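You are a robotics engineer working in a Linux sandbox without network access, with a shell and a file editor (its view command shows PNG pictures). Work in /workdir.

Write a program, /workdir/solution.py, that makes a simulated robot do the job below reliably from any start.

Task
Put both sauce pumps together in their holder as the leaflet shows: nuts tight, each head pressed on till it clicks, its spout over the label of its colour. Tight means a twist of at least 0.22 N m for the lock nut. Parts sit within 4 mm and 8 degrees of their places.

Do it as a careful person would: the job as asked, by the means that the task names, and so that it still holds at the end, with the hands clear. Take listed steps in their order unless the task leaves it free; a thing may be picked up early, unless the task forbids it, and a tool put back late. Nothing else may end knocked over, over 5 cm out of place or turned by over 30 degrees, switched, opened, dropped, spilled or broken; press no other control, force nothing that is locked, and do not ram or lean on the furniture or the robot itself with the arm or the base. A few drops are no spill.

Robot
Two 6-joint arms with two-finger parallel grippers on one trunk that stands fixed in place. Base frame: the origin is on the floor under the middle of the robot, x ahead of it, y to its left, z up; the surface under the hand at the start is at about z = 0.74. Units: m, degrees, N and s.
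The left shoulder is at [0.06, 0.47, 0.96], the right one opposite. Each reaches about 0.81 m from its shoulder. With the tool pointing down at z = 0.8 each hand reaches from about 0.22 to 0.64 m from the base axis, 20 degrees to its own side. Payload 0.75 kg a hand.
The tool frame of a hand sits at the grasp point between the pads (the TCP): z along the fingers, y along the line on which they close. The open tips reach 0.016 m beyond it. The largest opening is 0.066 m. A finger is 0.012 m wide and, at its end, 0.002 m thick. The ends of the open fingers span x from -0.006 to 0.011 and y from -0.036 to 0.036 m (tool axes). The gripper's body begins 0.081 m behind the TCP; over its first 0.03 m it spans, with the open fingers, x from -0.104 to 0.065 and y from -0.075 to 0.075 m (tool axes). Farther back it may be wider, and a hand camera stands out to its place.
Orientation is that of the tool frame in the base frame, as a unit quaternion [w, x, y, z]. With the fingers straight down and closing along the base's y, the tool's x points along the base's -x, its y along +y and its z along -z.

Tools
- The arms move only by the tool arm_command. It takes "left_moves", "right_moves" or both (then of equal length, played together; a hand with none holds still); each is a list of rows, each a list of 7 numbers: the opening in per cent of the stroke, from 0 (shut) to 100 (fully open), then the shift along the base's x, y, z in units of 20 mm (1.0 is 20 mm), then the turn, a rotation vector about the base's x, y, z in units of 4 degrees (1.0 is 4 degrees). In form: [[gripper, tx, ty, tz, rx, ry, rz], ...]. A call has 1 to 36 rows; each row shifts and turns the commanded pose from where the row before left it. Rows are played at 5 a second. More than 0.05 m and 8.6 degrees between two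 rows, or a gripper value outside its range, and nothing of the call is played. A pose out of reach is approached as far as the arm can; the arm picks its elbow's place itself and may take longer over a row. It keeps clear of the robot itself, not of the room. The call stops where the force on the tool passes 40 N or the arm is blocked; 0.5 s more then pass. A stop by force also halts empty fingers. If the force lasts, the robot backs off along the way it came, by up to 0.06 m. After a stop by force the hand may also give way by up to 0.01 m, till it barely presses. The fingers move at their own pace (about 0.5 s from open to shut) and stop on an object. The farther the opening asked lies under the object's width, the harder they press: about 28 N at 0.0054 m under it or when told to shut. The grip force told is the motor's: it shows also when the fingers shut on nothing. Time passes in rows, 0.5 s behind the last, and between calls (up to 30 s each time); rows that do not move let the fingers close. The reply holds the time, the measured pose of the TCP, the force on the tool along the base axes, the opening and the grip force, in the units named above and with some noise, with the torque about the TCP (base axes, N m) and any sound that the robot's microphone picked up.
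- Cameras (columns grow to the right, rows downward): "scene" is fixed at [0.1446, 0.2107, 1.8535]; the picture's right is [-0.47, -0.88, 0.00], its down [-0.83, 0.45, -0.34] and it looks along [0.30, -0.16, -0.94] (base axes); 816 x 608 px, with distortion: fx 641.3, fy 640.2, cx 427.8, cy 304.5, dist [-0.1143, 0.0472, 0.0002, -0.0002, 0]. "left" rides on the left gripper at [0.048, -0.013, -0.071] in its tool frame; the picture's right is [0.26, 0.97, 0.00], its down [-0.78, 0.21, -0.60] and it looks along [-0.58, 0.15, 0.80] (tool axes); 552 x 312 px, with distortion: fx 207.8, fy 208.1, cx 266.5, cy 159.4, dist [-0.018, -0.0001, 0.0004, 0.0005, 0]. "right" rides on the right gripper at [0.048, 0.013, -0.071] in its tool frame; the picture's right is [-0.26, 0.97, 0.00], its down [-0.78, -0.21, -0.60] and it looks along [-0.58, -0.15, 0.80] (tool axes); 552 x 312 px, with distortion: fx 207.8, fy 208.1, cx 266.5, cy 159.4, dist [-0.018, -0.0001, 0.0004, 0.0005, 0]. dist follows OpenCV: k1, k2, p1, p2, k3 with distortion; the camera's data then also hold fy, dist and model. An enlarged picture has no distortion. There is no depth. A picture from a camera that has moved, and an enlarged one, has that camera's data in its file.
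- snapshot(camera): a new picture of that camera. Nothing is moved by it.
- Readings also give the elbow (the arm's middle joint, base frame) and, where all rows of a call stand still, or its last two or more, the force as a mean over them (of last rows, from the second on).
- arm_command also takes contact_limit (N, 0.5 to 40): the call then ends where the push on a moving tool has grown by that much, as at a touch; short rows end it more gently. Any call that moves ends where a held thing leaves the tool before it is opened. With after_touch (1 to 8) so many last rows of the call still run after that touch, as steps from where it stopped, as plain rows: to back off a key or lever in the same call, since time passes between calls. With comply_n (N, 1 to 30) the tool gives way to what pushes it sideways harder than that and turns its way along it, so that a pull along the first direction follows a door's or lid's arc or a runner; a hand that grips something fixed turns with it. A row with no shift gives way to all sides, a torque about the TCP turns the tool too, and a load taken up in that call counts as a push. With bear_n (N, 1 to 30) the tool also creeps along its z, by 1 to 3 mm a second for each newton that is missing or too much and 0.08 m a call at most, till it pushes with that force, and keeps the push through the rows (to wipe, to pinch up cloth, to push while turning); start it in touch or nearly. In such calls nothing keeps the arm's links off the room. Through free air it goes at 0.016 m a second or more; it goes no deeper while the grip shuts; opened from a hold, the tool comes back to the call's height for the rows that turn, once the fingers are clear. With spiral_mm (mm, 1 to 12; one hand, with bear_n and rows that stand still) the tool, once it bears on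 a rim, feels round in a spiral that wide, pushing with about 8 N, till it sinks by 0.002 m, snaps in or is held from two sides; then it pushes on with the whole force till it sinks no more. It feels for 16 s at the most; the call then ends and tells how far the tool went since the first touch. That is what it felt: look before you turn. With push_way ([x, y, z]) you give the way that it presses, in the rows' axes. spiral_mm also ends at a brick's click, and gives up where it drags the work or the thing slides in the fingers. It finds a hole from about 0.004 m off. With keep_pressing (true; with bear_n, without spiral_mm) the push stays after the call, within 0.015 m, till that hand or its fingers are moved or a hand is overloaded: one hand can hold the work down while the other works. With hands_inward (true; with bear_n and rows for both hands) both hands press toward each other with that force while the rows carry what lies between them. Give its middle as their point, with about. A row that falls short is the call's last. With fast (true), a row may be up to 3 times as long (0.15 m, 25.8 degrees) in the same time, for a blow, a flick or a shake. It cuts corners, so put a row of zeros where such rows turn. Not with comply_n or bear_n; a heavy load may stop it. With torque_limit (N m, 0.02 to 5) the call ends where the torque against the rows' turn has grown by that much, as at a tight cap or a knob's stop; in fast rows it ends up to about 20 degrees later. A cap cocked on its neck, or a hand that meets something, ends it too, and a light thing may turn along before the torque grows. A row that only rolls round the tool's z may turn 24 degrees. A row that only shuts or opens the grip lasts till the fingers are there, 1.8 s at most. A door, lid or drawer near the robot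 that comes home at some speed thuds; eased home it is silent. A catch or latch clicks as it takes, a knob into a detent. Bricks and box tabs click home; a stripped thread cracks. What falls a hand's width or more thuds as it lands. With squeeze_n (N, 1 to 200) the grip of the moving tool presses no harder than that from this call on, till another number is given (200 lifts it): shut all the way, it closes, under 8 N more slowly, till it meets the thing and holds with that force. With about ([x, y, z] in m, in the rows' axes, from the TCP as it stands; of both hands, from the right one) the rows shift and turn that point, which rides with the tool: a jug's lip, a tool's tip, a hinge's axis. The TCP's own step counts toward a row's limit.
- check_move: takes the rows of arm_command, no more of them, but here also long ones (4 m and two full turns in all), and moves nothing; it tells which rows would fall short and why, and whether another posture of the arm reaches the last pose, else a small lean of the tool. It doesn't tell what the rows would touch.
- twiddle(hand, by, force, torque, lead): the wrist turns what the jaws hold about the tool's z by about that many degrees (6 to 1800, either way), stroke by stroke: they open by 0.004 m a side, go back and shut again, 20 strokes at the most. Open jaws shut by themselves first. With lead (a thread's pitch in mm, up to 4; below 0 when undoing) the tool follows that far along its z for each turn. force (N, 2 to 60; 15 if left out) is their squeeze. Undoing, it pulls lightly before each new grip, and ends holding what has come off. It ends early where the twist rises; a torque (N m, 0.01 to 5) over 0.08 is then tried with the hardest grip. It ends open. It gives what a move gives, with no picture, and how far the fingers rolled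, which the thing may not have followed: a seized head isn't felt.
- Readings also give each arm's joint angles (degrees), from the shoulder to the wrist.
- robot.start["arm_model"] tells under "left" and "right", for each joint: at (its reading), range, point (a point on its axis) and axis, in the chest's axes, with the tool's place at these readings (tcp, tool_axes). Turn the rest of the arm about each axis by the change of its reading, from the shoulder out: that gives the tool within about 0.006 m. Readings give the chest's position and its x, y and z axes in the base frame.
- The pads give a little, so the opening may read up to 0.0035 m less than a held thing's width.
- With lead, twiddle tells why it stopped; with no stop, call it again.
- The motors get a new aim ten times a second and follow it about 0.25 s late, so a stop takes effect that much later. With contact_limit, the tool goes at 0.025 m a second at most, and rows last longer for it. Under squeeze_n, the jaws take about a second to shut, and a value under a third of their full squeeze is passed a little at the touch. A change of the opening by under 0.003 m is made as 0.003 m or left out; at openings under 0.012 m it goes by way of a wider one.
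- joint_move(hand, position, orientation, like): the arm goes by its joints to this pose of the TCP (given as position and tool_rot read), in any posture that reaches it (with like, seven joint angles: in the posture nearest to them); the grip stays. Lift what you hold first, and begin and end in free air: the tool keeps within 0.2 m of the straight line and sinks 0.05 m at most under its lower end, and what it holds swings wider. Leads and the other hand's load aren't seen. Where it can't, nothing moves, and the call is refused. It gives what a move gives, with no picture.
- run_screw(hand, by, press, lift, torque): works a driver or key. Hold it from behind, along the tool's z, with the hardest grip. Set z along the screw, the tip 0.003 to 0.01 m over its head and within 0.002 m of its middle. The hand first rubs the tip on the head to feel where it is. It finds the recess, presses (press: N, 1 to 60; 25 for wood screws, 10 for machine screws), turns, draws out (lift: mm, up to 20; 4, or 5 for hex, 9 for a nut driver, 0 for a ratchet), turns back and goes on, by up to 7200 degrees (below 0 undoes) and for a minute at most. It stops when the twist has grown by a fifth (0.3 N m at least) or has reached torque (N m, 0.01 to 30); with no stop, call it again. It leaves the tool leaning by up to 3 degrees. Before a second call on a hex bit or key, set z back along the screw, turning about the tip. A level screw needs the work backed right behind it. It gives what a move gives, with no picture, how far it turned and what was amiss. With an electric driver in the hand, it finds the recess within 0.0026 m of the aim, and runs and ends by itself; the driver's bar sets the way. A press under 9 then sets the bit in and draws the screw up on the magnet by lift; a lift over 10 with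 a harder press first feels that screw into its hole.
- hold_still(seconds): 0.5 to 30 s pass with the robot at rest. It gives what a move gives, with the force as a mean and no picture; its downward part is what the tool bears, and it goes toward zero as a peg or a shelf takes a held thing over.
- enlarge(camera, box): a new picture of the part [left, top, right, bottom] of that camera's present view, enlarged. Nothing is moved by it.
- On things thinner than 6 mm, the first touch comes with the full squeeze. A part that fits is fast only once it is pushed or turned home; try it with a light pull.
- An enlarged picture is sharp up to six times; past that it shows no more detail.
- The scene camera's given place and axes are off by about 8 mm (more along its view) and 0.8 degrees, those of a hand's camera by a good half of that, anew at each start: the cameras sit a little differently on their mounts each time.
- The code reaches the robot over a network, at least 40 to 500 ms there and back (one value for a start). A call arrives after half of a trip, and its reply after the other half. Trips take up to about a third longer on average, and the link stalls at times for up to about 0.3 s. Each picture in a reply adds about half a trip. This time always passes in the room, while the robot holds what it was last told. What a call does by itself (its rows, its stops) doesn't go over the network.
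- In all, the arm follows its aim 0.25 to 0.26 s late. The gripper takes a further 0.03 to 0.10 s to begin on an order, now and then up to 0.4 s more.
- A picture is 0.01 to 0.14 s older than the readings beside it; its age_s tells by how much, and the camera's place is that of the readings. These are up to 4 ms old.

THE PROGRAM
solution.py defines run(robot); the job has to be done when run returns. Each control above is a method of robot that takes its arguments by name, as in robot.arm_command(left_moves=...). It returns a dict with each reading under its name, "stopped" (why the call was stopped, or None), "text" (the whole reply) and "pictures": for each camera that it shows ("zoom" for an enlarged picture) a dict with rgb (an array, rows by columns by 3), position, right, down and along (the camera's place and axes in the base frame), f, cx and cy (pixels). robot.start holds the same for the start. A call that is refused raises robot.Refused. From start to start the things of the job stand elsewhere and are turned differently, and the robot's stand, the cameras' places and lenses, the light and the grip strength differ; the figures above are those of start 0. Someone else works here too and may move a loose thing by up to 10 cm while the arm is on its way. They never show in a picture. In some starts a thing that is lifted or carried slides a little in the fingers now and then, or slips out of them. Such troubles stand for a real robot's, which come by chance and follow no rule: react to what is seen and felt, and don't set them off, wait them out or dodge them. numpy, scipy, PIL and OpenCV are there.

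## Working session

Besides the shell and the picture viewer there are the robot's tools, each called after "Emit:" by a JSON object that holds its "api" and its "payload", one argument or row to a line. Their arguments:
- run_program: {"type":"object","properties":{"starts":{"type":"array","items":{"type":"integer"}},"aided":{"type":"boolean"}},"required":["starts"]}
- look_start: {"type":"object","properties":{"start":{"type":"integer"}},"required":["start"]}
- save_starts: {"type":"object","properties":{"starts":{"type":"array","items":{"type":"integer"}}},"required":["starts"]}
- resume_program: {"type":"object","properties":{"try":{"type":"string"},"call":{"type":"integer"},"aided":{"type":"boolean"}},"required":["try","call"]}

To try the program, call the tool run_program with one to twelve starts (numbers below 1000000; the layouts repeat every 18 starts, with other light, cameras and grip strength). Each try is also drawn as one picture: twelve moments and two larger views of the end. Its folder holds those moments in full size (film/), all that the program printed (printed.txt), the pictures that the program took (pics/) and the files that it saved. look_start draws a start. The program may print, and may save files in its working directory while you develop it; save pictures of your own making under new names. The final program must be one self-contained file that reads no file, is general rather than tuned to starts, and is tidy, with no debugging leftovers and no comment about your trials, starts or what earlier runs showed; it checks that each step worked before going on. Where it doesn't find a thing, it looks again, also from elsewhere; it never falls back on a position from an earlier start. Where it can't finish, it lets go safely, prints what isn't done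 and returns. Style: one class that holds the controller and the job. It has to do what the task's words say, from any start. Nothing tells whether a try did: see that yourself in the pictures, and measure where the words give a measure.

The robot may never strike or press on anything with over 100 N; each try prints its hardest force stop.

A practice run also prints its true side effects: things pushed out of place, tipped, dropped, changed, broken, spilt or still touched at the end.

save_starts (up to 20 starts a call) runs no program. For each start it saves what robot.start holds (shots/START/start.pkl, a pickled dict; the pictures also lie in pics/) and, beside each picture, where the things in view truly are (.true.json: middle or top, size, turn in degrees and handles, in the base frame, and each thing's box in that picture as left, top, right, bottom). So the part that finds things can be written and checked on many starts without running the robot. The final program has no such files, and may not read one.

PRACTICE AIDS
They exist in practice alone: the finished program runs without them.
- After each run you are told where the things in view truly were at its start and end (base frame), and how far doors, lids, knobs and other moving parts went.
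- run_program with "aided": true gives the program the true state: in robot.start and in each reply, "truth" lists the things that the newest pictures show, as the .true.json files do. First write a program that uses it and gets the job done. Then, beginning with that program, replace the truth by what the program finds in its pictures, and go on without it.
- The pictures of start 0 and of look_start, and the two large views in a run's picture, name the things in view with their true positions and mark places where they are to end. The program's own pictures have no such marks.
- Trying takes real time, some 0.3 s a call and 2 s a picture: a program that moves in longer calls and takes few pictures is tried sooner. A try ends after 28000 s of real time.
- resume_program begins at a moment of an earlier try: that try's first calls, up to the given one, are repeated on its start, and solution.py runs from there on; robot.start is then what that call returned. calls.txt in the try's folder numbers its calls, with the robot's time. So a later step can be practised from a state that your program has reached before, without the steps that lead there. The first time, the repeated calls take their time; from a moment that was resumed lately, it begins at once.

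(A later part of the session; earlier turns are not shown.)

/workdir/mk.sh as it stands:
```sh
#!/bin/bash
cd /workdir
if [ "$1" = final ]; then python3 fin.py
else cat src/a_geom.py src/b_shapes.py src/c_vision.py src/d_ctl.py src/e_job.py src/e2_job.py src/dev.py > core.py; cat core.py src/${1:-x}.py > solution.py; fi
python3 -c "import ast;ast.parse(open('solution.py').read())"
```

```bash
cd /workdir && cat src/e_job.py src/x.py src/xd.py; sed -n 150,264p src/b_shapes.py
```

```text
    # ------------------------------------------------------------ finding the things

    def survey(self, arms, shift=0.):
        """Pictures of the worktop from many places, all of them shifted by so much."""
        views = []
        for arm in arms:
            self.park(self.other(arm))
            for x, y, z, yaw, tilt in SURVEY:
                self.travel(arm, aimed((x + shift, (y + shift) * arm.side, z), -(yaw * DEG + 5 * shift) * arm.side, tilt * DEG))
                views.append(self.photograph(arm))
            self.park(arm)
        return views

    def study(self, views, thing):
        """Fit the thing in pictures taken earlier. Gives its supports in those that show it."""
        supports = []
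        for view in views:
            if shows(view, project(self.place_view(view), self.points_of(thing))).mean() > .25:
                self.forget_stray(view.arm)
                supports.append(self.sight(view, thing))
                self.forget_stray(view.arm)
        return np.array(supports)

    def find_holder(self, views, area):
        """Look through the views for the holder. Its drip tray tells its front from its back."""
        holder = self.holder
        holder.lost = True
        middle = spots('', .1, TABLE + .06, 24)[0][1] + (np.mean(area[:2]), np.mean(area[2:]), 0)
        central = sorted(views, key=lambda view: -shows(view, project(view, middle)).sum())[:4]
        guesses = [(merit, T, view) for view in central
                   for merit, T in scan([self.place_view(view)], holder.shape, area, TABLE)[:1]]
        before, options = self.remember(), []
        for _, T, first in sorted(guesses, key=lambda guess: -guess[0]):
            order = sorted(views, key=lambda view: (view.arm is not first.arm, norm(view.q - first.q)))
            for yaw in (0, np.pi):
                self.recall(before)
                self.suppose(holder, T @ pose(yaw=yaw), (.02, .0005, .001, 5 * DEG))
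                supports = self.study(order, holder)
                front = matched([self.place_view(view) for view in views], DRIP_TRAY, holder.T, others=self.bodies(), unseen=.4)
                log('holder', supports, front, holder.T[:3, 3] * 1000, bearing(holder.T[:, 0]) / DEG)
                if (supports >= SEEN).sum() >= 2:
                    options.append((-supports.mean() - .7 * front[0], self.remember()))
            if any(cost < -1.15 for cost, _ in options):
                break
        self.recall(best(options) if options else before)

    def has_room(self, part, T):
        """Whether the part at T would be clear of all that is known."""
        outside, others = shape_points(part.shape), self.bodies([part])
        inside = (outside + outside.mean(0)) / 2
        return clearance(apply(T, outside), others) > -.004 and clearance(apply(T, inside), others) > .002

    def guess(self, kind, views, area, rest=UPRIGHT):
        return scan([self.place_view(view) for view in views], MODELS[kind], area, TRAY - .001, self.bodies(), rest)

    def sightings(self, part, guesses, views, rest=UPRIGHT):
        """Fit a lost part at the likeliest guesses. Each good fit gives a cost, and a pose with what is then known."""
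        part.shape = shape = MODELS[part.kind]
        before, options = self.remember(), []
        for T in [T for _, T in guesses if self.has_room(part, T)][:5]:
            sure = rest is UPRIGHT and on_tray(views, shape, T)
            if rest is UPRIGHT:
                self.suppose(part, raised(T, .001 if sure else -.002), (.004, .0004 if sure else .0025, .2 * DEG, 5 * DEG))
            else:
                self.suppose(part, T, FALLEN)
            supports = self.study(sorted(views, key=lambda view: norm(view.T[:3, 3] - T[:3, 3])), part)
            colour = tinted([self.place_view(view) for view in views], colours(shape, part.T), part.T)[0]
            score = np.sort(supports)[-4:].sum() / np.clip(len(supports), 2, 4) * min(1, colour / .5)
            log(part.kind, supports, 'colour %.2f score %.2f' % (colour, score), part.T[:3, 3] * 1000, sure, round(lean(part.T) / DEG))
            good = score > SEEN and self.has_room(part, part.T)
            if good:
                options.append((-score - .15 * sure, (part.T, self.remember())))
            self.recall(before)
            if good and score > .75 and sure:
                break
        return options

    def find_parts(self, kind, views, area):
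        """Look through the views for the parts of that kind that have not been found yet."""
        lost = [part for part in self.parts[kind] if part.lost]
        guesses = self.guess(kind, views, area) if lost else []
        for part in lost:
            options = self.sightings(part, guesses, views)
            if options:
                self.recall(best(options)[1])

    def read_labels(self, views):
        """Tell the pumps by their labels. Where these don't show they are as in the leaflet: red on the left."""
        fronts = [view for view in views if apply(inv(self.holder.T), self.place_view(view).T[:3, 3])[1] < -.1]
        redness = {x: tinted(fronts, [('red', P)], self.holder.T)[0] - tinted(fronts, [('yellow', P)], self.holder.T)[0]
                   for x, P in LABELS.items()}
        log('labels', redness)
        red = .06 if redness[.06] > redness[-.06] + .2 else -.06
        self.pumps = [Record(x=x, colour='red' if x == red else 'yellow', parts={}) for x in LABELS]

    def find_trays(self, views):
        """Note points on the blue trays."""
        grid = np.stack(np.meshgrid(np.arange(.15, .8, .006), np.arange(-.62, .62, .006), [TRAY + .001]), -1).reshape(-1, 3)
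        self.trays = grid[tinted([self.place_view(view) for view in views], spots('blue', 0, 0, 1), np.eye(4), grid) > .35]

    def find_all(self):
        for arm in self.arms:
            self.park(arm)
        for arm in self.arms:
            self.find_mount(arm)
        self.holder = self.new_thing('holder')
        self.parts = {kind: [self.new_thing(kind) for _ in range(1 if 'head' in kind else 2)] for kind in SEARCH_ORDER}
        for shift in SURVEY_SHIFTS:
            views = self.survey(self.arms, shift)
            if self.holder.lost:
                self.find_holder(views, WORKTOP if shift else MIDDLE_OF_WORKTOP)
            for kind in SEARCH_ORDER:
                arm = self.arm_for(kind)
                area = (.26, .65, *sorted((.1 * arm.side, .57 * arm.side)))
                self.find_parts(kind, [view for view in views if view.arm is arm], WORKTOP if shift else area)
            missing = sorted({thing.kind for thing in self.things if thing.lost})
            if not missing:
                self.holder.home = self.holder.T
                self.stands = [(STANDS[part.kind], part.T) for part in self.things if part.kind in STANDS]
                self.read_labels(views)
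                self.find_trays(views)
                return
        raise RuntimeError('not found: ' + ', '.join(missing))

    def nearer_arm(self, point):
        return best((norm(point - arm.points[1]), arm) for arm in self.arms)

    def find_coils(self, view, spring):
        """From near by a spring shows its wire. Find where that begins."""
        options = []
        for phase in np.arange(16) * np.pi / 8:
            spring.shape = spring_model(phase)
            result = self.measure(view, spring)
            options.append((-result.merit if result else 0, phase))
        log('      coils', np.array([o[0] for o in options]))
        spring.phase = best(options)
        spring.shape = spring_model(spring.phase)

    def examine(self, part, T, rest, distant):
        """See from two sides and near by whether the part is at T, and whether it rests that way or another."""
        self.suppose(part, T, FALLEN)
        points, views = self.points_of(part), []
        middle = (points.min(0) + points.max(0)) / 2
        arm = self.nearer_arm(middle)
        for aside in (55 * DEG, -55 * DEG):
            self.watch(arm, middle, self.radial(arm, middle) + aside, (45, 55, 65), .18 + part.shape.extent)
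            views.append(self.photograph(arm, widened(points, .02)))
        before, options = self.remember(), []
        for yaw, other in product((0, np.pi), rests(part.kind)):
            self.recall(before)
            self.suppose(part, T @ inv(rest) @ pose(yaw=yaw) @ other, NUDGE if other is UPRIGHT else FALLEN)
            if part.kind == 'spring':
                self.find_coils(views[0], part)
            supports = self.study(views, part)
            log('  examine', supports, part.T[:3, 3] * 1000, round(lean(part.T) / DEG), truth_of(self, part))
            colour = tinted([self.place_view(view) for view in distant], colours(part.shape, part.T), part.T)[0]
            log('      colour %.2f' % colour)
            if supports.sum() > 2 * CONFIRMED:
                options.append((-supports.mean() - .3 * colour - .03 * (other is UPRIGHT), self.remember()))
        self.recall(best(options) if options else before)
        for view in views:  # log
            save(self, self.place_view(view), view is views[0])
        part.lost = not options

    def find_again(self, part, attempt):
        """Look for a lost part, standing or fallen over, first round its last place. Tells whether it was found."""
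        last = part.T
        plans = (([self.nearer_arm(last[:3, 3])], area_round(last)), (self.arms, WORKTOP))
        for round_, (arms, area) in enumerate(plans, attempt):
            views = self.survey(arms, SURVEY_SHIFTS[round_ % 3])
            options = [(cost, T, rest) for rest in rests(part.kind)
                       for cost, (T, _) in self.sightings(part, self.guess(part.kind, views, area, rest), views, rest)]
            for _, T, rest in sorted(options, key=lambda option: option[0])[:4]:
                self.examine(part, T, rest, views)
                if not part.lost:
                    return True
        part.T = last
        return False

    def check_holder(self, arm):
        """Have the arm see that the holder is where it is thought to be, or else find it again."""
        self.park(self.other(arm))
        self.watch(arm, self.holder.T[:3, 3] + UP * .1, self.radial(arm, self.holder.T[:3, 3]) + np.pi / 2)
        if self.look(arm, [self.holder], slack=(.008, .0005, .1 * DEG, 4 * DEG))[0] > .8:
            return
        for shift in SURVEY_SHIFTS:
            self.find_holder(self.survey([arm], shift), WORKTOP if shift else area_round(self.holder.T))
            if not self.holder.lost:
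                return
        raise RuntimeError('the holder was not found again')
def run(robot):
    job = begin(robot, None)
    try:
        job.work()
    except Exception:
        log(traceback.format_exc())
    mark(job, 'end')
def run(robot):
    job = begin(robot, None)
    plan_drops([['red head', 'plunger'], ['yellow head', 'collar'], ['red head', 'spring'], ['yellow head', 'nut'], ['ball', 'red head'], ['jar', 'red head', 'yellow head']][SEED % 6], SEED)
    try:
        job.work()
    except Exception:
        log(traceback.format_exc())
    mark(job, 'end')
                 + rod(.026, .001, .0238, .0035) + spots('black', .018, .025)),
    'collar': model(ring(.011, .0134, 24) + ring(.011, 0, 24) + ring(.0054, .0132, 12) + rod(.011, 0, .0134, .003)
                    + spots('green', .008, .014)),
    'red head': head_model('red'),
    'yellow head': head_model('yellow'),
}
STANDS = {kind: model(rod(radius, 0, height, 0)) for kind, radius, height in (
    ('barrel', .02, .016), ('ball', .0105, .005), ('spring', .009, .025), ('plunger', .016, .01), ('red head', .004, .01))}
LABELS = {x: np.array([(x + dx, -.062, z) for dx in np.linspace(-.03, .03, 7) for z in (.055, .065, .075)]) for x in (-.06, .06)}
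DRIP_TRAY = model(frame(.122, -.1155, -.0615, .012) + line((-.122, -.1155, 0), (.122, -.1155, 0)))


def overturned(roll, pitch, middle, height):
    """The pose of a part that has turned over by so many degrees and has the middle of its axis at that height."""
    return pose(UP * height, turn([0, pitch * DEG, 0]) @ turn([roll * DEG, 0, 0])) @ pose(UP * -middle)


@lru_cache
def rests(kind):
    """The poses in which a part may come to rest on the worktop."""
    head = [(180, 3, .019, .0095), (90, 10, .019, .0193), (-90, 10, .019, .0193)]
    falls = {'barrel': [(0, 87.7, .063, .0183)], 'spring': [(0, 90, .03, .012)], 'plunger': [(0, 95.2, .05, .0095)],
             'nut': [(180, 0, .0125, .0125), (0, 90, .0125, .026)], 'collar': [(0, 90, .0067, .011)],
             'red head': head, 'yellow head': head}
    return [UPRIGHT, raised(UPRIGHT, .003), *(overturned(*fall) for fall in falls.get(kind, ()))]


@lru_cache
def hand_points(width):
    """Points on the outside of a hand, in its tool frame."""
    points = []
    for side in (-1, 1):
        tip, back = finger_lines(width, side)
        for s in (0, .008, .016, .025, .035, .05, .065, .08):
            corners = tip + s * back
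            points += [corners, (corners + np.roll(corners, 1, 0)) / 2]
    body = np.meshgrid(np.linspace(-.104, .04, 8), np.linspace(-.075, .075, 9), [-.081, -.11, -.15])
    camera = np.meshgrid([.045, .066], [-.023, 0, .023], [-.068, -.09])
    return np.concatenate(points + [np.stack(grid, -1).reshape(-1, 3) for grid in (body, camera)])


def hand_clearance(G, width, F, other_width):
    """How near hands at G and F come to each other, less a margin that grows toward their wrists."""
    P, Q = hand_points(width), hand_points(other_width)
    return (cdist(apply(G, P), apply(F, Q)) - .12 * (.04 - P[:, 2:] - Q[:, 2])).min()


def shape_points(shape):
    return outline(shape, np.array([1., 0, 0]))[0]


def clearance(P, bodies):
    """Roughly how near the points come to the bodies, up to 0.05."""
    least = .05
    for shape, T in bodies:
        near = apply(inv(T), P[norm(P - T[:3, 3]) < shape.extent + .05])
        for planes in shape.bulk if len(near) else ():
            least = (near @ planes[:, :3].T - planes[:, 3]).max(1).min(initial=least)
    return least


def outline(shape, eye):
    """Points and tangents of the model's edges as seen from eye, all in its own frame."""
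    P, D, r = shape.wires[:, :3], shape.wires[:, 3:6], shape.wires[:, 6:]
    for radius, z in shape.balls:
        view = unit(eye - UP * z)
        flat = unit(np.cross(view, [.3, .5, .1]))
        a = np.arange(16)[:, None] * np.pi / 16
        P, D = np.tile(UP * z, (16, 1)), flat * np.cos(a) + np.cross(view, flat) * np.sin(a)
        r = np.full((16, 1), radius)
    toward = eye - P - ((eye - P) * D).sum(1, keepdims=True) * D
    k = np.minimum(r / np.maximum(norm(toward), 1e-6)[:, None], 1)
    middle, aside = P + r * k * unit(toward), r * np.sqrt(1 - k * k) * np.cross(D, unit(toward))
    thick = r[:, 0] > 0
    return np.r_[middle + aside, (middle - aside)[thick]], np.r_[D, D[thick]]


def hidden(shape, P, eye):
    """Which points lie behind the model's solids, all in its own frame."""
    covered = np.zeros(len(P), bool)
    for planes in shape.solids:
        a, b = (X @ planes[:, :3].T - planes[:, 3] + .0004 for X in (P, eye))
        s = a / np.where(a == b, 1, a - b)
        enter, leave = np.where((a > 0) & (b <= 0), s, 0).max(1), np.where((a <= 0) & (b > 0), s, 1).min(1)
        covered |= (enter < leave) & ~((a > 0) & (b > 0)).any(1)
    return covered


def unhidden(P, eye, bodies):
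    keep = np.ones(len(P), bool)
    for shape, T in bodies:
        back = inv(T)
        keep[keep] = ~hidden(shape, apply(back, P[keep]), apply(back, eye))
    return keep


def in_the_way(shape, T, P, eye):
    """Whether the model at T hides any of the points."""
    ray = P.mean(0) - eye
    aside = T[:3, 3] - eye - ray * np.clip((T[:3, 3] - eye) @ ray / (ray @ ray), 0, 1)
    return norm(aside) < shape.extent + norm(P - P.mean(0)).max() and not unhidden(P, eye, [(shape, T)]).all()


def edges(shape, T, eye, others=(), floor=-1.):
    """The edges of the model at T that show from eye, above the height floor in its own frame."""
    own_eye = apply(inv(T), eye)
    P, D = outline(shape, own_eye)
    keep = P[:, 2] >= floor
    if shape.wiry:
        keep &= (P[:, 2] < P[:, 2].max()) | (((own_eye - P) * P)[:, :2].sum(1) < 0)
    P, D = apply(T, P[keep]), D[keep] @ T[:3, :3].T
    keep = unhidden(P, eye, [(shape, T), *others])
    return P[keep], D[keep]
```

```bash
cd /workdir && ./mk.sh x && time python3 mock.py 0 3 2>&1 | tail -20
```

```text
     tighten left 25.0 -104.25834646425909 5.741653535740909
The nut of the yellow pump is tight; it bore a twist of 0.50 N m.
     tighten right 25.0 -2.7778058534724313 107.22219414652756
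The nut of the red pump is tight; it bore a twist of 0.50 N m.
     turn head right 40.0 108.02550545450381 8.025505454503824
     turn head left 29.999999999999996 -107.34272891102542 -7.228708497642321
   push back [0. 0. 0.] 0.0
Both pumps are put together.
   t 1500 calls 413 cpu 26 stretch 0.598 minpitch 17 hands 0.155 ('left', ['shut_on', 'settle_at', 'approach'], array([0.36, 0.26, 0.77])) roll 80 spin 136 
layout 3
   drag [-32. -16.   0.] right [-114.5    -1.69   91.63] 0.5329088414180658
   dragged [-32. -16.   0.] [-32. -16.   0.   0.   0.   0.]  0.08348566149903047
     tighten left 25.0 -99.04321639795516 -29.043216397955167
The nut of the yellow pump is tight; it bore a twist of 0.50 N m.
     tighten right 25.0 5.634049290885336 115.63404929088533
The nut of the red pump is tight; it bore a twist of 0.50 N m.
     turn head left 25.0 -99.04321639795516 -39.07083448083702
   push back [32. 16.  0.] 0.0
Both pumps are put together.
   t 1542 calls 440 cpu 27 stretch 0.598 minpitch 17 hands 0.156 ('left', ['shut_on', 'settle_at', 'approach'], array([0.37, 0.33, 0.77])) roll 85 spin 153 
real	0m53.677s
user	0m53.434s
sys	0m0.149s
```

Emit:
{"api": "run_program", "payload": {
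  "starts": [404,406,407,409,411,209,9005,7216,5001,5002,5003,5008],
  "aided": true
}}

```text
start 404: the program ran to its end; ended at 2031 s after 826 calls; force stops 0; side effects: none; picture: runs/043_start404/film.png
truly, at the start (base frame, m): sauce pump holder middle [0.453, 0.017, 0.787], turned 107.0 degrees; square sauce jar middle [0.54, 0.416, 0.8], turned -157.0 degrees; jar cover middle [0.403, 0.424, 0.76], turned -95.0 degrees; pump barrel middle [0.535, -0.191, 0.808], turned -90.0 degrees; pump plunger middle [0.477, -0.481, 0.79], turned -144.0 degrees; return spring middle [0.46, -0.191, 0.775], turned -90.0 degrees; valve ball middle [0.39, -0.191, 0.753], turned -90.0 degrees; portion collar middle [0.315, -0.191, 0.752], turned -90.0 degrees; square sauce jar middle [0.54, 0.276, 0.8], turned -95.0 degrees; jar cover middle [0.391, 0.289, 0.76], turned -95.0 degrees; pump barrel middle [0.535, -0.256, 0.808], turned -90.0 degrees; pump plunger middle [0.558, -0.409, 0.795], turned 45.0 degrees; return spring middle [0.46, -0.256, 0.775], turned -90.0 degrees; valve ball middle [0.39, -0.256, 0.753], turned -90.0 degrees; portion collar middle [0.315, -0.256, 0.752], turned -90.0 degrees; lock nut middle [0.45, -0.313, 0.757], turned -90.0 degrees
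truly, at the end (base frame, m): sauce pump holder middle [0.453, 0.017, 0.787], turned 107.0 degrees; square sauce jar middle [0.41, 0.066, 0.807], turned 106.0 degrees; jar cover middle [0.41, 0.067, 0.868], turned -165.0 degrees; pump barrel middle [0.445, -0.049, 0.831], turned -61.0 degrees; pump plunger middle [0.446, -0.049, 0.906], turned 26.0 degrees; return spring middle [0.41, 0.066, 0.826], turned -74.0 degrees; valve ball middle [0.445, -0.049, 0.779], turned -89.0 degrees; portion collar middle [0.41, 0.067, 0.906], turned -49.0 degrees; square sauce jar middle [0.445, -0.049, 0.807], turned -162.0 degrees; jar cover middle [0.445, -0.049, 0.868], turned -164.0 degrees; pump barrel middle [0.41, 0.067, 0.831], turned -81.0 degrees; pump plunger middle [0.41, 0.067, 0.906], turned -84.0 degrees; return spring middle [0.446, -0.049, 0.826], turned -61.0 degrees; portion collar middle [0.446, -0.049, 0.906], turned -43.0 degrees; lock nut middle [0.445, -0.049, 0.886], turned -98.0 degrees; red pump head middle [0.48, -0.039, 0.956], turned 107.0 degrees
Setting in the spring: the spring caught on the barrel.
The nut of the yellow pump is tight; it bore a twist of 0.42 N m.
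The nut of the red pump is tight; it bore a twist of 0.65 N m.
Setting in the collar: the collar is not where it was.
Setting in the yellow head: the yellow head caught on the plunger.
Setting in the yellow head: the yellow head caught on the plunger.
Both pumps are put together.

start 406: the program ran to its end; ended at 1638 s after 728 calls; force stops 0; side effects: none; picture: runs/043_start406/film.png
truly, at the start (base frame, m): sauce pump holder middle [0.476, 0.02, 0.787], turned 97.0 degrees; square sauce jar middle [0.505, 0.425, 0.8], turned -48.0 degrees; jar cover middle [0.365, 0.421, 0.76], turned -84.0 degrees; pump barrel middle [0.535, -0.191, 0.808], turned -90.0 degrees; pump plunger middle [0.572, -0.33, 0.795], turned 150.0 degrees; return spring middle [0.46, -0.191, 0.775], turned -90.0 degrees; valve ball middle [0.39, -0.191, 0.753], turned -90.0 degrees; portion collar middle [0.315, -0.191, 0.752], turned -90.0 degrees; square sauce jar middle [0.528, 0.3, 0.8], turned -84.0 degrees; jar cover middle [0.378, 0.285, 0.76], turned -84.0 degrees; pump barrel middle [0.535, -0.256, 0.808], turned -90.0 degrees; pump plunger middle [0.54, -0.451, 0.79], turned -81.0 degrees; return spring middle [0.46, -0.256, 0.775], turned -90.0 degrees; valve ball middle [0.39, -0.256, 0.753], turned -90.0 degrees; portion collar middle [0.315, -0.256, 0.752], turned -90.0 degrees; lock nut middle [0.45, -0.313, 0.757], turned -90.0 degrees
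truly, at the end (base frame, m): sauce pump holder middle [0.476, 0.02, 0.787], turned 97.0 degrees; square sauce jar middle [0.442, 0.076, 0.807], turned -84.0 degrees; jar cover middle [0.442, 0.077, 0.868], turned -86.0 degrees; pump plunger middle [0.457, -0.043, 0.906], turned -83.0 degrees; return spring middle [0.442, 0.076, 0.826], turned -96.0 degrees; valve ball middle [0.457, -0.043, 0.779], turned 117.0 degrees; portion collar middle [0.442, 0.076, 0.906], turned -45.0 degrees; square sauce jar middle [0.457, -0.043, 0.807], turned -175.0 degrees; jar cover middle [0.457, -0.043, 0.868], turned -86.0 degrees; pump plunger middle [0.441, 0.076, 0.906], turned -104.0 degrees; return spring middle [0.457, -0.043, 0.826], turned -88.0 degrees; valve ball middle [0.442, 0.076, 0.779], turned 155.0 degrees; portion collar middle [0.457, -0.043, 0.906], turned -126.0 degrees; lock nut middle [0.442, 0.077, 0.886], turned -44.0 degrees; red pump head middle [0.491, -0.04, 0.957], turned 95.0 degrees; lock nut middle [0.457, -0.043, 0.886], turned -36.0 degrees
The nut of the yellow pump is tight; it bore a twist of 0.44 N m.
The nut of the red pump is tight; it bore a twist of 0.51 N m.
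Both pumps are put together.

start 407: the program ran to its end; ended at 2166 s after 921 calls; force stops 0; side effects: none; picture: runs/043_start407/film.png
truly, at the start (base frame, m): sauce pump holder middle [0.502, 0.069, 0.787], turned -88.0 degrees; square sauce jar middle [0.506, 0.494, 0.8], turned 54.0 degrees; jar cover middle [0.376, 0.458, 0.76], turned -94.0 degrees; pump barrel middle [0.585, -0.141, 0.808], turned -90.0 degrees; pump plunger middle [0.556, -0.284, 0.795], turned 41.0 degrees; return spring middle [0.51, -0.141, 0.775], turned -90.0 degrees; valve ball middle [0.44, -0.141, 0.753], turned -90.0 degrees; portion collar middle [0.365, -0.141, 0.752], turned -90.0 degrees; square sauce jar middle [0.585, 0.35, 0.8], turned -133.0 degrees; jar cover middle [0.42, 0.341, 0.76], turned -85.0 degrees; pump barrel middle [0.585, -0.206, 0.808], turned -90.0 degrees; pump plunger middle [0.611, -0.415, 0.79], turned -63.0 degrees; return spring middle [0.51, -0.206, 0.775], turned -90.0 degrees; valve ball middle [0.44, -0.206, 0.753], turned -90.0 degrees; portion collar middle [0.365, -0.206, 0.752], turned -90.0 degrees; lock nut middle [0.5, -0.263, 0.757], turned -90.0 degrees
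truly, at the end (base frame, m): sauce pump holder middle [0.502, 0.065, 0.787], turned -112.0 degrees; square sauce jar middle [0.549, 0.11, 0.807], turned -23.0 degrees; jar cover middle [0.549, 0.11, 0.868], turned 155.0 degrees; pump barrel middle [0.503, 0.0, 0.831], turned -95.0 degrees; pump plunger middle [0.548, 0.11, 0.906], turned -2.0 degrees; valve ball middle [0.503, 0.0, 0.779], turned 128.0 degrees; portion collar middle [0.549, 0.11, 0.906], turned -137.0 degrees; square sauce jar middle [0.504, 0.0, 0.807], turned 157.0 degrees; jar cover middle [0.504, 0.0, 0.868], turned -115.0 degrees; pump plunger middle [0.503, 0.0, 0.906], turned 97.0 degrees; return spring middle [0.548, 0.111, 0.826], turned -69.0 degrees; valve ball middle [0.548, 0.11, 0.779], turned -57.0 degrees; portion collar middle [0.503, 0.0, 0.906], turned -122.0 degrees; lock nut middle [0.549, 0.11, 0.886], turned -67.0 degrees; red pump head middle [0.516, 0.124, 0.957], turned -113.0 degrees; lock nut middle [0.504, 0.0, 0.886], turned -76.0 degrees
Setting in the nut: the nut is not where it was.
Setting in the nut: the nut caught on the plunger.
The nut of the red pump is tight; it bore a twist of 0.47 N m.
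The nut of the yellow pump is tight; it bore a twist of 0.54 N m.
Both pumps are put together.

start 409: the program ran to its end; ended at 1630 s after 712 calls; force stops 0; side effects: none; picture: runs/043_start409/film.png
truly, at the start (base frame, m): sauce pump holder middle [0.472, -0.049, 0.787], turned 84.0 degrees; square sauce jar middle [0.549, 0.363, 0.8], turned -87.0 degrees; jar cover middle [0.399, 0.356, 0.76], turned -87.0 degrees; pump barrel middle [0.535, -0.241, 0.808], turned -90.0 degrees; pump plunger middle [0.568, -0.427, 0.795], turned 22.0 degrees; return spring middle [0.46, -0.241, 0.775], turned -90.0 degrees; valve ball middle [0.39, -0.241, 0.753], turned -90.0 degrees; portion collar middle [0.315, -0.241, 0.752], turned -90.0 degrees; square sauce jar middle [0.545, 0.245, 0.8], turned -10.0 degrees; jar cover middle [0.374, 0.222, 0.76], turned 18.0 degrees; pump barrel middle [0.535, -0.306, 0.808], turned -90.0 degrees; pump plunger middle [0.496, -0.523, 0.79], turned -19.0 degrees; return spring middle [0.46, -0.306, 0.775], turned -90.0 degrees; valve ball middle [0.39, -0.306, 0.753], turned -90.0 degrees; portion collar middle [0.315, -0.306, 0.752], turned -90.0 degrees; lock nut middle [0.45, -0.363, 0.757], turned -90.0 degrees
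truly, at the end (base frame, m): sauce pump holder middle [0.472, -0.049, 0.787], turned 84.0 degrees; square sauce jar middle [0.451, 0.012, 0.807], turned -97.0 degrees; jar cover middle [0.438, -0.107, 0.868], turned 172.0 degrees; pump plunger middle [0.452, 0.011, 0.906], turned 15.0 degrees; return spring middle [0.438, -0.109, 0.826], turned -65.0 degrees; valve ball middle [0.439, -0.108, 0.779], turned -32.0 degrees; portion collar middle [0.452, 0.011, 0.906], turned -116.0 degrees; square sauce jar middle [0.439, -0.107, 0.807], turned -97.0 degrees; jar cover middle [0.452, 0.012, 0.868], turned -7.0 degrees; pump plunger middle [0.439, -0.107, 0.906], turned 115.0 degrees; return spring middle [0.453, 0.011, 0.826], turned -93.0 degrees; valve ball middle [0.452, 0.011, 0.779], turned 40.0 degrees; portion collar middle [0.439, -0.108, 0.906], turned -27.0 degrees; lock nut middle [0.438, -0.107, 0.886], turned -36.0 degrees; red pump head middle [0.474, -0.111, 0.956], turned 84.0 degrees; lock nut middle [0.452, 0.012, 0.886], turned -88.0 degrees
The nut of the yellow pump is tight; it bore a twist of 0.42 N m.
The nut of the red pump is tight; it bore a twist of 0.38 N m.
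Both pumps are put together.

start 411: the program ran to its end; ended at 2106 s after 913 calls; force stops 0; side effects: none; picture: runs/043_start411/film.png
truly, at the start (base frame, m): sauce pump holder middle [0.496, 0.062, 0.787], turned 84.0 degrees; square sauce jar middle [0.55, 0.437, 0.8], turned -90.0 degrees; jar cover middle [0.399, 0.446, 0.76], turned -159.0 degrees; pump barrel middle [0.585, -0.141, 0.808], turned -90.0 degrees; pump plunger middle [0.616, -0.292, 0.795], turned 86.0 degrees; return spring middle [0.51, -0.141, 0.775], turned -90.0 degrees; valve ball middle [0.44, -0.141, 0.753], turned -90.0 degrees; portion collar middle [0.365, -0.141, 0.752], turned -90.0 degrees; square sauce jar middle [0.528, 0.327, 0.8], turned 179.0 degrees; jar cover middle [0.4, 0.301, 0.76], turned -90.0 degrees; pump barrel middle [0.585, -0.206, 0.808], turned -90.0 degrees; pump plunger middle [0.591, -0.421, 0.79], turned 158.0 degrees; return spring middle [0.51, -0.206, 0.775], turned -90.0 degrees; valve ball middle [0.44, -0.206, 0.753], turned -90.0 degrees; portion collar middle [0.365, -0.206, 0.752], turned -90.0 degrees; lock nut middle [0.5, -0.263, 0.757], turned -90.0 degrees
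truly, at the end (base frame, m): sauce pump holder middle [0.491, 0.059, 0.787], turned 70.0 degrees; square sauce jar middle [0.444, 0.012, 0.807], turned -111.0 degrees; jar cover middle [0.443, 0.011, 0.868], turned 159.0 degrees; pump barrel middle [0.443, 0.011, 0.831], turned -91.0 degrees; pump plunger middle [0.486, 0.125, 0.906], turned -172.0 degrees; valve ball middle [0.443, 0.011, 0.779], turned -64.0 degrees; portion collar middle [0.486, 0.125, 0.906], turned -131.0 degrees; square sauce jar middle [0.486, 0.125, 0.807], turned 159.0 degrees; jar cover middle [0.486, 0.125, 0.868], turned -113.0 degrees; pump plunger middle [0.443, 0.011, 0.906], turned -176.0 degrees; return spring middle [0.485, 0.124, 0.826], turned -52.0 degrees; valve ball middle [0.486, 0.124, 0.779], turned -147.0 degrees; portion collar middle [0.443, 0.011, 0.906], turned -120.0 degrees; lock nut middle [0.486, 0.125, 0.886], turned -120.0 degrees; red pump head middle [0.476, -0.001, 0.957], turned 69.0 degrees; lock nut middle [0.443, 0.011, 0.886], turned -103.0 degrees
Setting in the jar: the jar is not where it was.
Setting in the cover: the cover slipped out of the fingers.
Setting in the barrel: the barrel slipped out of the fingers.
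The nut of the yellow pump is tight; it bore a twist of 0.40 N m.
The nut of the red pump is tight; it bore a twist of 0.60 N m.
Setting in the red head: the red head is not where it was.
Both pumps are put together.

start 209: the program ran to its end; ended at 1344 s after 501 calls; force stops 0; side effects: none; picture: runs/043_start209/film.png
truly, at the start (base frame, m): sauce pump holder middle [0.502, 0.069, 0.787], turned -88.0 degrees; square sauce jar middle [0.506, 0.494, 0.8], turned 54.0 degrees; jar cover middle [0.377, 0.458, 0.76], turned -94.0 degrees; pump barrel middle [0.585, -0.141, 0.808], turned -90.0 degrees; pump plunger middle [0.556, -0.284, 0.795], turned 41.0 degrees; return spring middle [0.51, -0.141, 0.775], turned -90.0 degrees; valve ball middle [0.44, -0.141, 0.753], turned -90.0 degrees; portion collar middle [0.365, -0.141, 0.752], turned -90.0 degrees; square sauce jar middle [0.586, 0.35, 0.8], turned -133.0 degrees; jar cover middle [0.42, 0.341, 0.76], turned -85.0 degrees; pump barrel middle [0.585, -0.206, 0.808], turned -90.0 degrees; pump plunger middle [0.611, -0.415, 0.79], turned -63.0 degrees; return spring middle [0.51, -0.206, 0.775], turned -90.0 degrees; valve ball middle [0.44, -0.206, 0.753], turned -90.0 degrees; portion collar middle [0.365, -0.206, 0.752], turned -90.0 degrees; lock nut middle [0.5, -0.263, 0.757], turned -90.0 degrees
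truly, at the end (base frame, m): sauce pump holder middle [0.403, 0.053, 0.787], turned -93.0 degrees; square sauce jar middle [0.434, 0.11, 0.807], turned -3.0 degrees; jar cover middle [0.434, 0.109, 0.868], turned 177.0 degrees; pump barrel middle [0.434, 0.109, 0.831], turned -53.0 degrees; pump plunger middle [0.532, -0.342, 0.757], turned -13.0 degrees; return spring middle [0.51, -0.141, 0.775], turned -90.0 degrees; valve ball middle [0.44, -0.141, 0.753], turned -90.0 degrees; portion collar middle [0.365, -0.141, 0.752], turned -90.0 degrees; square sauce jar middle [0.427, -0.009, 0.807], turned 177.0 degrees; jar cover middle [0.428, -0.009, 0.868], turned -93.0 degrees; pump barrel middle [0.578, -0.262, 0.775], turned 15.0 degrees; pump plunger middle [0.611, -0.415, 0.79], turned -63.0 degrees; return spring middle [0.51, -0.206, 0.775], turned -90.0 degrees; valve ball middle [0.44, -0.206, 0.753], turned -90.0 degrees; portion collar middle [0.365, -0.206, 0.752], turned -90.0 degrees; lock nut middle [0.5, -0.263, 0.757], turned -90.0 degrees
Setting in the barrel: the barrel slipped out of the fingers.
Setting in the barrel: the barrel is not where it was.
Setting in the barrel: the barrel is not where it was.
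Setting in the barrel: the barrel is not where it was.
Setting in the barrel: the barrel is not where it was.
Setting in the barrel: the barrel is not where it was.
Setting in the barrel: the barrel is not where it was.
Setting in the barrel: the barrel is not where it was.
Setting in the barrel: the barrel is not where it was.
Setting in the barrel: the barrel is not where it was.
Setting in the barrel: the barrel is not where it was.
Stopped because the barrel could not be set in. Not done: barrel of the yellow pump, ball of the red pump, ball of the yellow pump, spring of the red pump, spring of the yellow pump, plunger of the red pump, plunger of the yellow pump, nut of the red pump, nut of the yellow pump, collar of the red pump, collar of the yellow pump, head of the red pump, head of the yellow pump.

start 9005: the program ran to its end; ended at 1695 s after 729 calls; force stops 0; side effects: none; picture: runs/043_start9005/film.png
truly, at the start (base frame, m): sauce pump holder middle [0.452, 0.016, 0.787], turned -90.0 degrees; square sauce jar middle [0.467, 0.401, 0.8], turned -90.0 degrees; jar cover middle [0.34, 0.431, 0.76], turned -29.0 degrees; pump barrel middle [0.535, -0.188, 0.808], turned -89.0 degrees; pump plunger middle [0.521, -0.36, 0.795], turned -27.0 degrees; return spring middle [0.46, -0.19, 0.775], turned -89.0 degrees; valve ball middle [0.39, -0.191, 0.753], turned -89.0 degrees; portion collar middle [0.315, -0.193, 0.752], turned -89.0 degrees; square sauce jar middle [0.511, 0.29, 0.8], turned -90.0 degrees; jar cover middle [0.361, 0.29, 0.76], turned -90.0 degrees; pump barrel middle [0.537, -0.253, 0.808], turned -89.0 degrees; pump plunger middle [0.498, -0.486, 0.79], turned 132.0 degrees; return spring middle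 [0.462, -0.255, 0.775], turned -89.0 degrees; valve ball middle [0.392, -0.256, 0.753], turned -89.0 degrees; portion collar middle [0.317, -0.258, 0.752], turned -89.0 degrees; lock nut middle [0.453, -0.312, 0.757], turned -89.0 degrees
truly, at the end (base frame, m): sauce pump holder middle [0.452, 0.016, 0.787], turned -90.0 degrees; square sauce jar middle [0.478, 0.076, 0.807], turned -92.0 degrees; jar cover middle [0.478, 0.076, 0.868], turned -3.0 degrees; pump barrel middle [0.478, -0.045, 0.831], turned -65.0 degrees; pump plunger middle [0.478, 0.075, 0.906], turned -45.0 degrees; return spring middle [0.478, 0.075, 0.826], turned -41.0 degrees; valve ball middle [0.478, -0.045, 0.779], turned -87.0 degrees; portion collar middle [0.478, 0.076, 0.906], turned -121.0 degrees; square sauce jar middle [0.478, -0.044, 0.807], turned 178.0 degrees; jar cover middle [0.478, -0.044, 0.868], turned -94.0 degrees; pump plunger middle [0.478, -0.044, 0.906], turned -161.0 degrees; return spring middle [0.478, -0.045, 0.826], turned -84.0 degrees; valve ball middle [0.477, 0.075, 0.779], turned -8.0 degrees; portion collar middle [0.478, -0.044, 0.906], turned -40.0 degrees; lock nut middle [0.478, -0.044, 0.886], turned -105.0 degrees; red pump head middle [0.443, 0.076, 0.957], turned -92.0 degrees
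The nut of the red pump is tight; it bore a twist of 0.40 N m.
The nut of the yellow pump is tight; it bore a twist of 0.46 N m.
Both pumps are put together.

start 7216: the program ran to its end; ended at 1788 s after 743 calls; force stops 0; side effects: none; picture: runs/043_start7216/film.png
truly, at the start (base frame, m): sauce pump holder middle [0.38, 0.01, 0.787], turned -26.0 degrees; square sauce jar middle [0.527, 0.421, 0.8], turned -98.0 degrees; jar cover middle [0.384, 0.437, 0.76], turned -10.0 degrees; pump barrel middle [0.535, -0.191, 0.808], turned -90.0 degrees; pump plunger middle [0.574, -0.468, 0.79], turned 83.0 degrees; return spring middle [0.46, -0.191, 0.775], turned -90.0 degrees; valve ball middle [0.39, -0.191, 0.753], turned -90.0 degrees; portion collar middle [0.315, -0.191, 0.752], turned -90.0 degrees; square sauce jar middle [0.474, 0.272, 0.8], turned -117.0 degrees; jar cover middle [0.323, 0.297, 0.76], turned -6.0 degrees; pump barrel middle [0.535, -0.256, 0.808], turned -90.0 degrees; pump plunger middle [0.535, -0.391, 0.795], turned -90.0 degrees; return spring middle [0.46, -0.256, 0.775], turned -90.0 degrees; valve ball middle [0.39, -0.256, 0.753], turned -90.0 degrees; portion collar middle [0.315, -0.256, 0.752], turned -90.0 degrees; lock nut middle [0.45, -0.313, 0.757], turned -90.0 degrees
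truly, at the end (base frame, m): sauce pump holder middle [0.38, 0.01, 0.787], turned -26.0 degrees; square sauce jar middle [0.337, 0.06, 0.807], turned -117.0 degrees; jar cover middle [0.445, 0.008, 0.868], turned -29.0 degrees; pump plunger middle [0.446, 0.008, 0.906], turned -2.0 degrees; return spring middle [0.337, 0.059, 0.826], turned -80.0 degrees; valve ball middle [0.338, 0.06, 0.779], turned -44.0 degrees; portion collar middle [0.446, 0.008, 0.906], turned -109.0 degrees; square sauce jar middle [0.445, 0.008, 0.807], turned -117.0 degrees; jar cover middle [0.337, 0.06, 0.868], turned -29.0 degrees; return spring middle [0.446, 0.008, 0.826], turned -83.0 degrees; valve ball middle [0.446, 0.008, 0.779], turned -44.0 degrees; portion collar middle [0.337, 0.06, 0.906], turned -98.0 degrees; lock nut middle [0.337, 0.06, 0.886], turned -86.0 degrees; red pump head middle [0.322, 0.029, 0.957], turned -27.0 degrees; lock nut middle [0.445, 0.008, 0.886], turned -90.0 degrees; yellow pump head middle [0.43, -0.023, 0.957], turned -27.0 degrees
The nut of the yellow pump is tight; it bore a twist of 0.43 N m.
The nut of the red pump is tight; it bore a twist of 0.64 N m.
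Both pumps are put together.

start 5001: the program ran to its end; ended at 1789 s after 803 calls; force stops 0; side effects: none; picture: runs/043_start5001/film.png
truly, at the start (base frame, m): sauce pump holder middle [0.496, 0.062, 0.787], turned 84.0 degrees; square sauce jar middle [0.55, 0.437, 0.8], turned -90.0 degrees; jar cover middle [0.399, 0.446, 0.76], turned -159.0 degrees; pump barrel middle [0.585, -0.141, 0.808], turned -90.0 degrees; pump plunger middle [0.616, -0.292, 0.795], turned 86.0 degrees; return spring middle [0.51, -0.141, 0.775], turned -90.0 degrees; valve ball middle [0.44, -0.141, 0.753], turned -90.0 degrees; portion collar middle [0.365, -0.141, 0.752], turned -90.0 degrees; square sauce jar middle [0.528, 0.327, 0.8], turned 179.0 degrees; jar cover middle [0.4, 0.301, 0.76], turned -90.0 degrees; pump barrel middle [0.585, -0.206, 0.808], turned -90.0 degrees; pump plunger middle [0.591, -0.421, 0.79], turned 158.0 degrees; return spring middle [0.51, -0.206, 0.775], turned -90.0 degrees; valve ball middle [0.44, -0.206, 0.753], turned -90.0 degrees; portion collar middle [0.365, -0.206, 0.752], turned -90.0 degrees; lock nut middle [0.5, -0.263, 0.757], turned -90.0 degrees
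truly, at the end (base frame, m): sauce pump holder middle [0.504, 0.059, 0.787], turned 63.0 degrees; square sauce jar middle [0.453, 0.018, 0.807], turned -118.0 degrees; jar cover middle [0.506, 0.125, 0.868], turned 151.0 degrees; pump plunger middle [0.506, 0.125, 0.906], turned -167.0 degrees; valve ball middle [0.453, 0.018, 0.779], turned -42.0 degrees; portion collar middle [0.506, 0.125, 0.906], turned -137.0 degrees; square sauce jar middle [0.507, 0.125, 0.807], turned 152.0 degrees; jar cover middle [0.452, 0.018, 0.868], turned -119.0 degrees; pump barrel middle [0.506, 0.124, 0.831], turned -107.0 degrees; pump plunger middle [0.452, 0.018, 0.906], turned -172.0 degrees; valve ball middle [0.506, 0.124, 0.779], turned -44.0 degrees; portion collar middle [0.452, 0.018, 0.906], turned -117.0 degrees; lock nut middle [0.506, 0.125, 0.886], turned -112.0 degrees; red pump head middle [0.483, 0.001, 0.957], turned 62.0 degrees; lock nut middle [0.452, 0.018, 0.886], turned -99.0 degrees; yellow pump head middle [0.537, 0.109, 0.957], turned 64.0 degrees
Setting in the jar: the jar caught on the holder.
Setting in the cover: the cover slipped out of the fingers.
The nut of the yellow pump is tight; it bore a twist of 0.51 N m.
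The nut of the red pump is tight; it bore a twist of 0.47 N m.
Both pumps are put together.

start 5002: the program ran to its end; ended at 1673 s after 740 calls; force stops 0; side effects: none; picture: runs/043_start5002/film.png
truly, at the start (base frame, m): sauce pump holder middle [0.38, 0.01, 0.787], turned -26.0 degrees; square sauce jar middle [0.527, 0.421, 0.8], turned -98.0 degrees; jar cover middle [0.384, 0.437, 0.76], turned -10.0 degrees; pump barrel middle [0.535, -0.191, 0.808], turned -90.0 degrees; pump plunger middle [0.574, -0.468, 0.79], turned 83.0 degrees; return spring middle [0.46, -0.191, 0.775], turned -90.0 degrees; valve ball middle [0.39, -0.191, 0.753], turned -90.0 degrees; portion collar middle [0.315, -0.191, 0.752], turned -90.0 degrees; square sauce jar middle [0.474, 0.272, 0.8], turned -117.0 degrees; jar cover middle [0.323, 0.297, 0.76], turned -6.0 degrees; pump barrel middle [0.535, -0.256, 0.808], turned -90.0 degrees; pump plunger middle [0.535, -0.391, 0.795], turned -90.0 degrees; return spring middle [0.46, -0.256, 0.775], turned -90.0 degrees; valve ball middle [0.39, -0.256, 0.753], turned -90.0 degrees; portion collar middle [0.315, -0.256, 0.752], turned -90.0 degrees; lock nut middle [0.45, -0.313, 0.757], turned -90.0 degrees
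truly, at the end (base frame, m): sauce pump holder middle [0.38, 0.01, 0.787], turned -26.0 degrees; square sauce jar middle [0.337, 0.06, 0.807], turned -117.0 degrees; jar cover middle [0.445, 0.008, 0.868], turned -29.0 degrees; pump plunger middle [0.445, 0.007, 0.906], turned 11.0 degrees; return spring middle [0.336, 0.06, 0.826], turned -56.0 degrees; valve ball middle [0.337, 0.061, 0.779], turned -11.0 degrees; portion collar middle [0.445, 0.007, 0.906], turned -116.0 degrees; square sauce jar middle [0.445, 0.008, 0.807], turned -117.0 degrees; jar cover middle [0.337, 0.06, 0.868], turned -29.0 degrees; pump plunger middle [0.337, 0.061, 0.906], turned -39.0 degrees; return spring middle [0.445, 0.007, 0.826], turned -83.0 degrees; valve ball middle [0.445, 0.007, 0.779], turned -62.0 degrees; portion collar middle [0.337, 0.061, 0.906], turned -95.0 degrees; lock nut middle [0.337, 0.06, 0.886], turned -88.0 degrees; red pump head middle [0.322, 0.03, 0.957], turned -27.0 degrees; lock nut middle [0.445, 0.008, 0.886], turned -88.0 degrees
The nut of the yellow pump is tight; it bore a twist of 0.35 N m.
The nut of the red pump is tight; it bore a twist of 0.38 N m.
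Setting in the collar: the collar is not where it was.
Both pumps are put together.

start 5003: the program ran to its end; ended at 1921 s after 845 calls; force stops 0; side effects: none; picture: runs/043_start5003/film.png
truly, at the start (base frame, m): sauce pump holder middle [0.48, 0.096, 0.787], turned 6.0 degrees; square sauce jar middle [0.59, 0.49, 0.8], turned 171.0 degrees; jar cover middle [0.392, 0.478, 0.76], turned 107.0 degrees; pump barrel middle [0.574, -0.143, 0.808], turned -91.0 degrees; pump plunger middle [0.571, -0.278, 0.795], turned -91.0 degrees; return spring middle [0.499, -0.141, 0.775], turned -91.0 degrees; valve ball middle [0.429, -0.139, 0.753], turned -91.0 degrees; portion collar middle [0.354, -0.138, 0.752], turned -91.0 degrees; square sauce jar middle [0.532, 0.328, 0.8], turned -26.0 degrees; jar cover middle [0.402, 0.336, 0.76], turned -91.0 degrees; pump barrel middle [0.573, -0.208, 0.808], turned -91.0 degrees; pump plunger middle [0.577, -0.371, 0.795], turned 110.0 degrees; return spring middle [0.498, -0.206, 0.775], turned -91.0 degrees; valve ball middle [0.428, -0.204, 0.753], turned -91.0 degrees; portion collar middle [0.353, -0.203, 0.752], turned -91.0 degrees; lock nut middle [0.486, -0.263, 0.757], turned -91.0 degrees
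truly, at the end (base frame, m): sauce pump holder middle [0.478, 0.07, 0.787], turned -6.0 degrees; square sauce jar middle [0.421, 0.103, 0.807], turned 82.0 degrees; jar cover middle [0.421, 0.104, 0.868], turned -9.0 degrees; pump plunger middle [0.539, 0.09, 0.906], turned 120.0 degrees; valve ball middle [0.421, 0.104, 0.779], turned 8.0 degrees; portion collar middle [0.538, 0.091, 0.906], turned -127.0 degrees; square sauce jar middle [0.54, 0.09, 0.807], turned -97.0 degrees; jar cover middle [0.539, 0.091, 0.868], turned -98.0 degrees; pump barrel middle [0.538, 0.09, 0.831], turned -98.0 degrees; pump plunger middle [0.421, 0.104, 0.906], turned 149.0 degrees; valve ball middle [0.538, 0.09, 0.779], turned -63.0 degrees; portion collar middle [0.421, 0.104, 0.906], turned -48.0 degrees; lock nut middle [0.421, 0.104, 0.886], turned -67.0 degrees; red pump head middle [0.417, 0.069, 0.957], turned -7.0 degrees; lock nut middle [0.539, 0.091, 0.886], turned -108.0 degrees; yellow pump head middle [0.534, 0.056, 0.957], turned -7.0 degrees
Setting in the spring: the spring caught on the barrel.
The nut of the yellow pump is tight; it bore a twist of 0.37 N m.
The nut of the red pump is tight; it bore a twist of 0.61 N m.
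Both pumps are put together.

start 5008: the program ran to its end; ended at 1758 s after 777 calls; force stops 0; side effects: none; picture: runs/043_start5008/film.png
truly, at the start (base frame, m): sauce pump holder middle [0.466, 0.058, 0.787], turned -21.0 degrees; square sauce jar middle [0.575, 0.45, 0.8], turned -17.0 degrees; jar cover middle [0.426, 0.441, 0.76], turned -92.0 degrees; pump barrel middle [0.585, -0.141, 0.808], turned -90.0 degrees; pump plunger middle [0.618, -0.4, 0.79], turned -179.0 degrees; return spring middle [0.51, -0.141, 0.775], turned -90.0 degrees; valve ball middle [0.44, -0.141, 0.753], turned -90.0 degrees; portion collar middle [0.365, -0.141, 0.752], turned -90.0 degrees; square sauce jar middle [0.599, 0.32, 0.8], turned -105.0 degrees; jar cover middle [0.457, 0.298, 0.76], turned 117.0 degrees; pump barrel middle [0.585, -0.206, 0.808], turned -90.0 degrees; pump plunger middle [0.516, -0.421, 0.79], turned -77.0 degrees; return spring middle [0.51, -0.206, 0.775], turned -90.0 degrees; valve ball middle [0.44, -0.206, 0.753], turned -90.0 degrees; portion collar middle [0.365, -0.206, 0.752], turned -90.0 degrees; lock nut middle [0.5, -0.263, 0.757], turned -90.0 degrees
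truly, at the end (base frame, m): sauce pump holder middle [0.449, 0.041, 0.787], turned -22.0 degrees; square sauce jar middle [0.515, 0.043, 0.807], turned -23.0 degrees; jar cover middle [0.403, 0.088, 0.868], turned -115.0 degrees; pump barrel middle [0.403, 0.087, 0.831], turned -61.0 degrees; valve ball middle [0.403, 0.087, 0.779], turned 40.0 degrees; portion collar middle [0.515, 0.041, 0.906], turned -132.0 degrees; square sauce jar middle [0.403, 0.088, 0.807], turned -114.0 degrees; jar cover middle [0.515, 0.042, 0.868], turned 66.0 degrees; pump barrel middle [0.515, 0.041, 0.831], turned -89.0 degrees; pump plunger middle [0.515, 0.041, 0.906], turned -35.0 degrees; return spring middle [0.402, 0.087, 0.826], turned -80.0 degrees; valve ball middle [0.515, 0.041, 0.779], turned -58.0 degrees; portion collar middle [0.403, 0.087, 0.906], turned -36.0 degrees; lock nut middle [0.403, 0.088, 0.886], turned -48.0 degrees; red pump head middle [0.389, 0.055, 0.957], turned -23.0 degrees; lock nut middle [0.515, 0.042, 0.886], turned -108.0 degrees
The nut of the yellow pump is tight; it bore a twist of 0.48 N m.
The nut of the red pump is tight; it bore a twist of 0.47 N m.
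Both pumps are put together.
```

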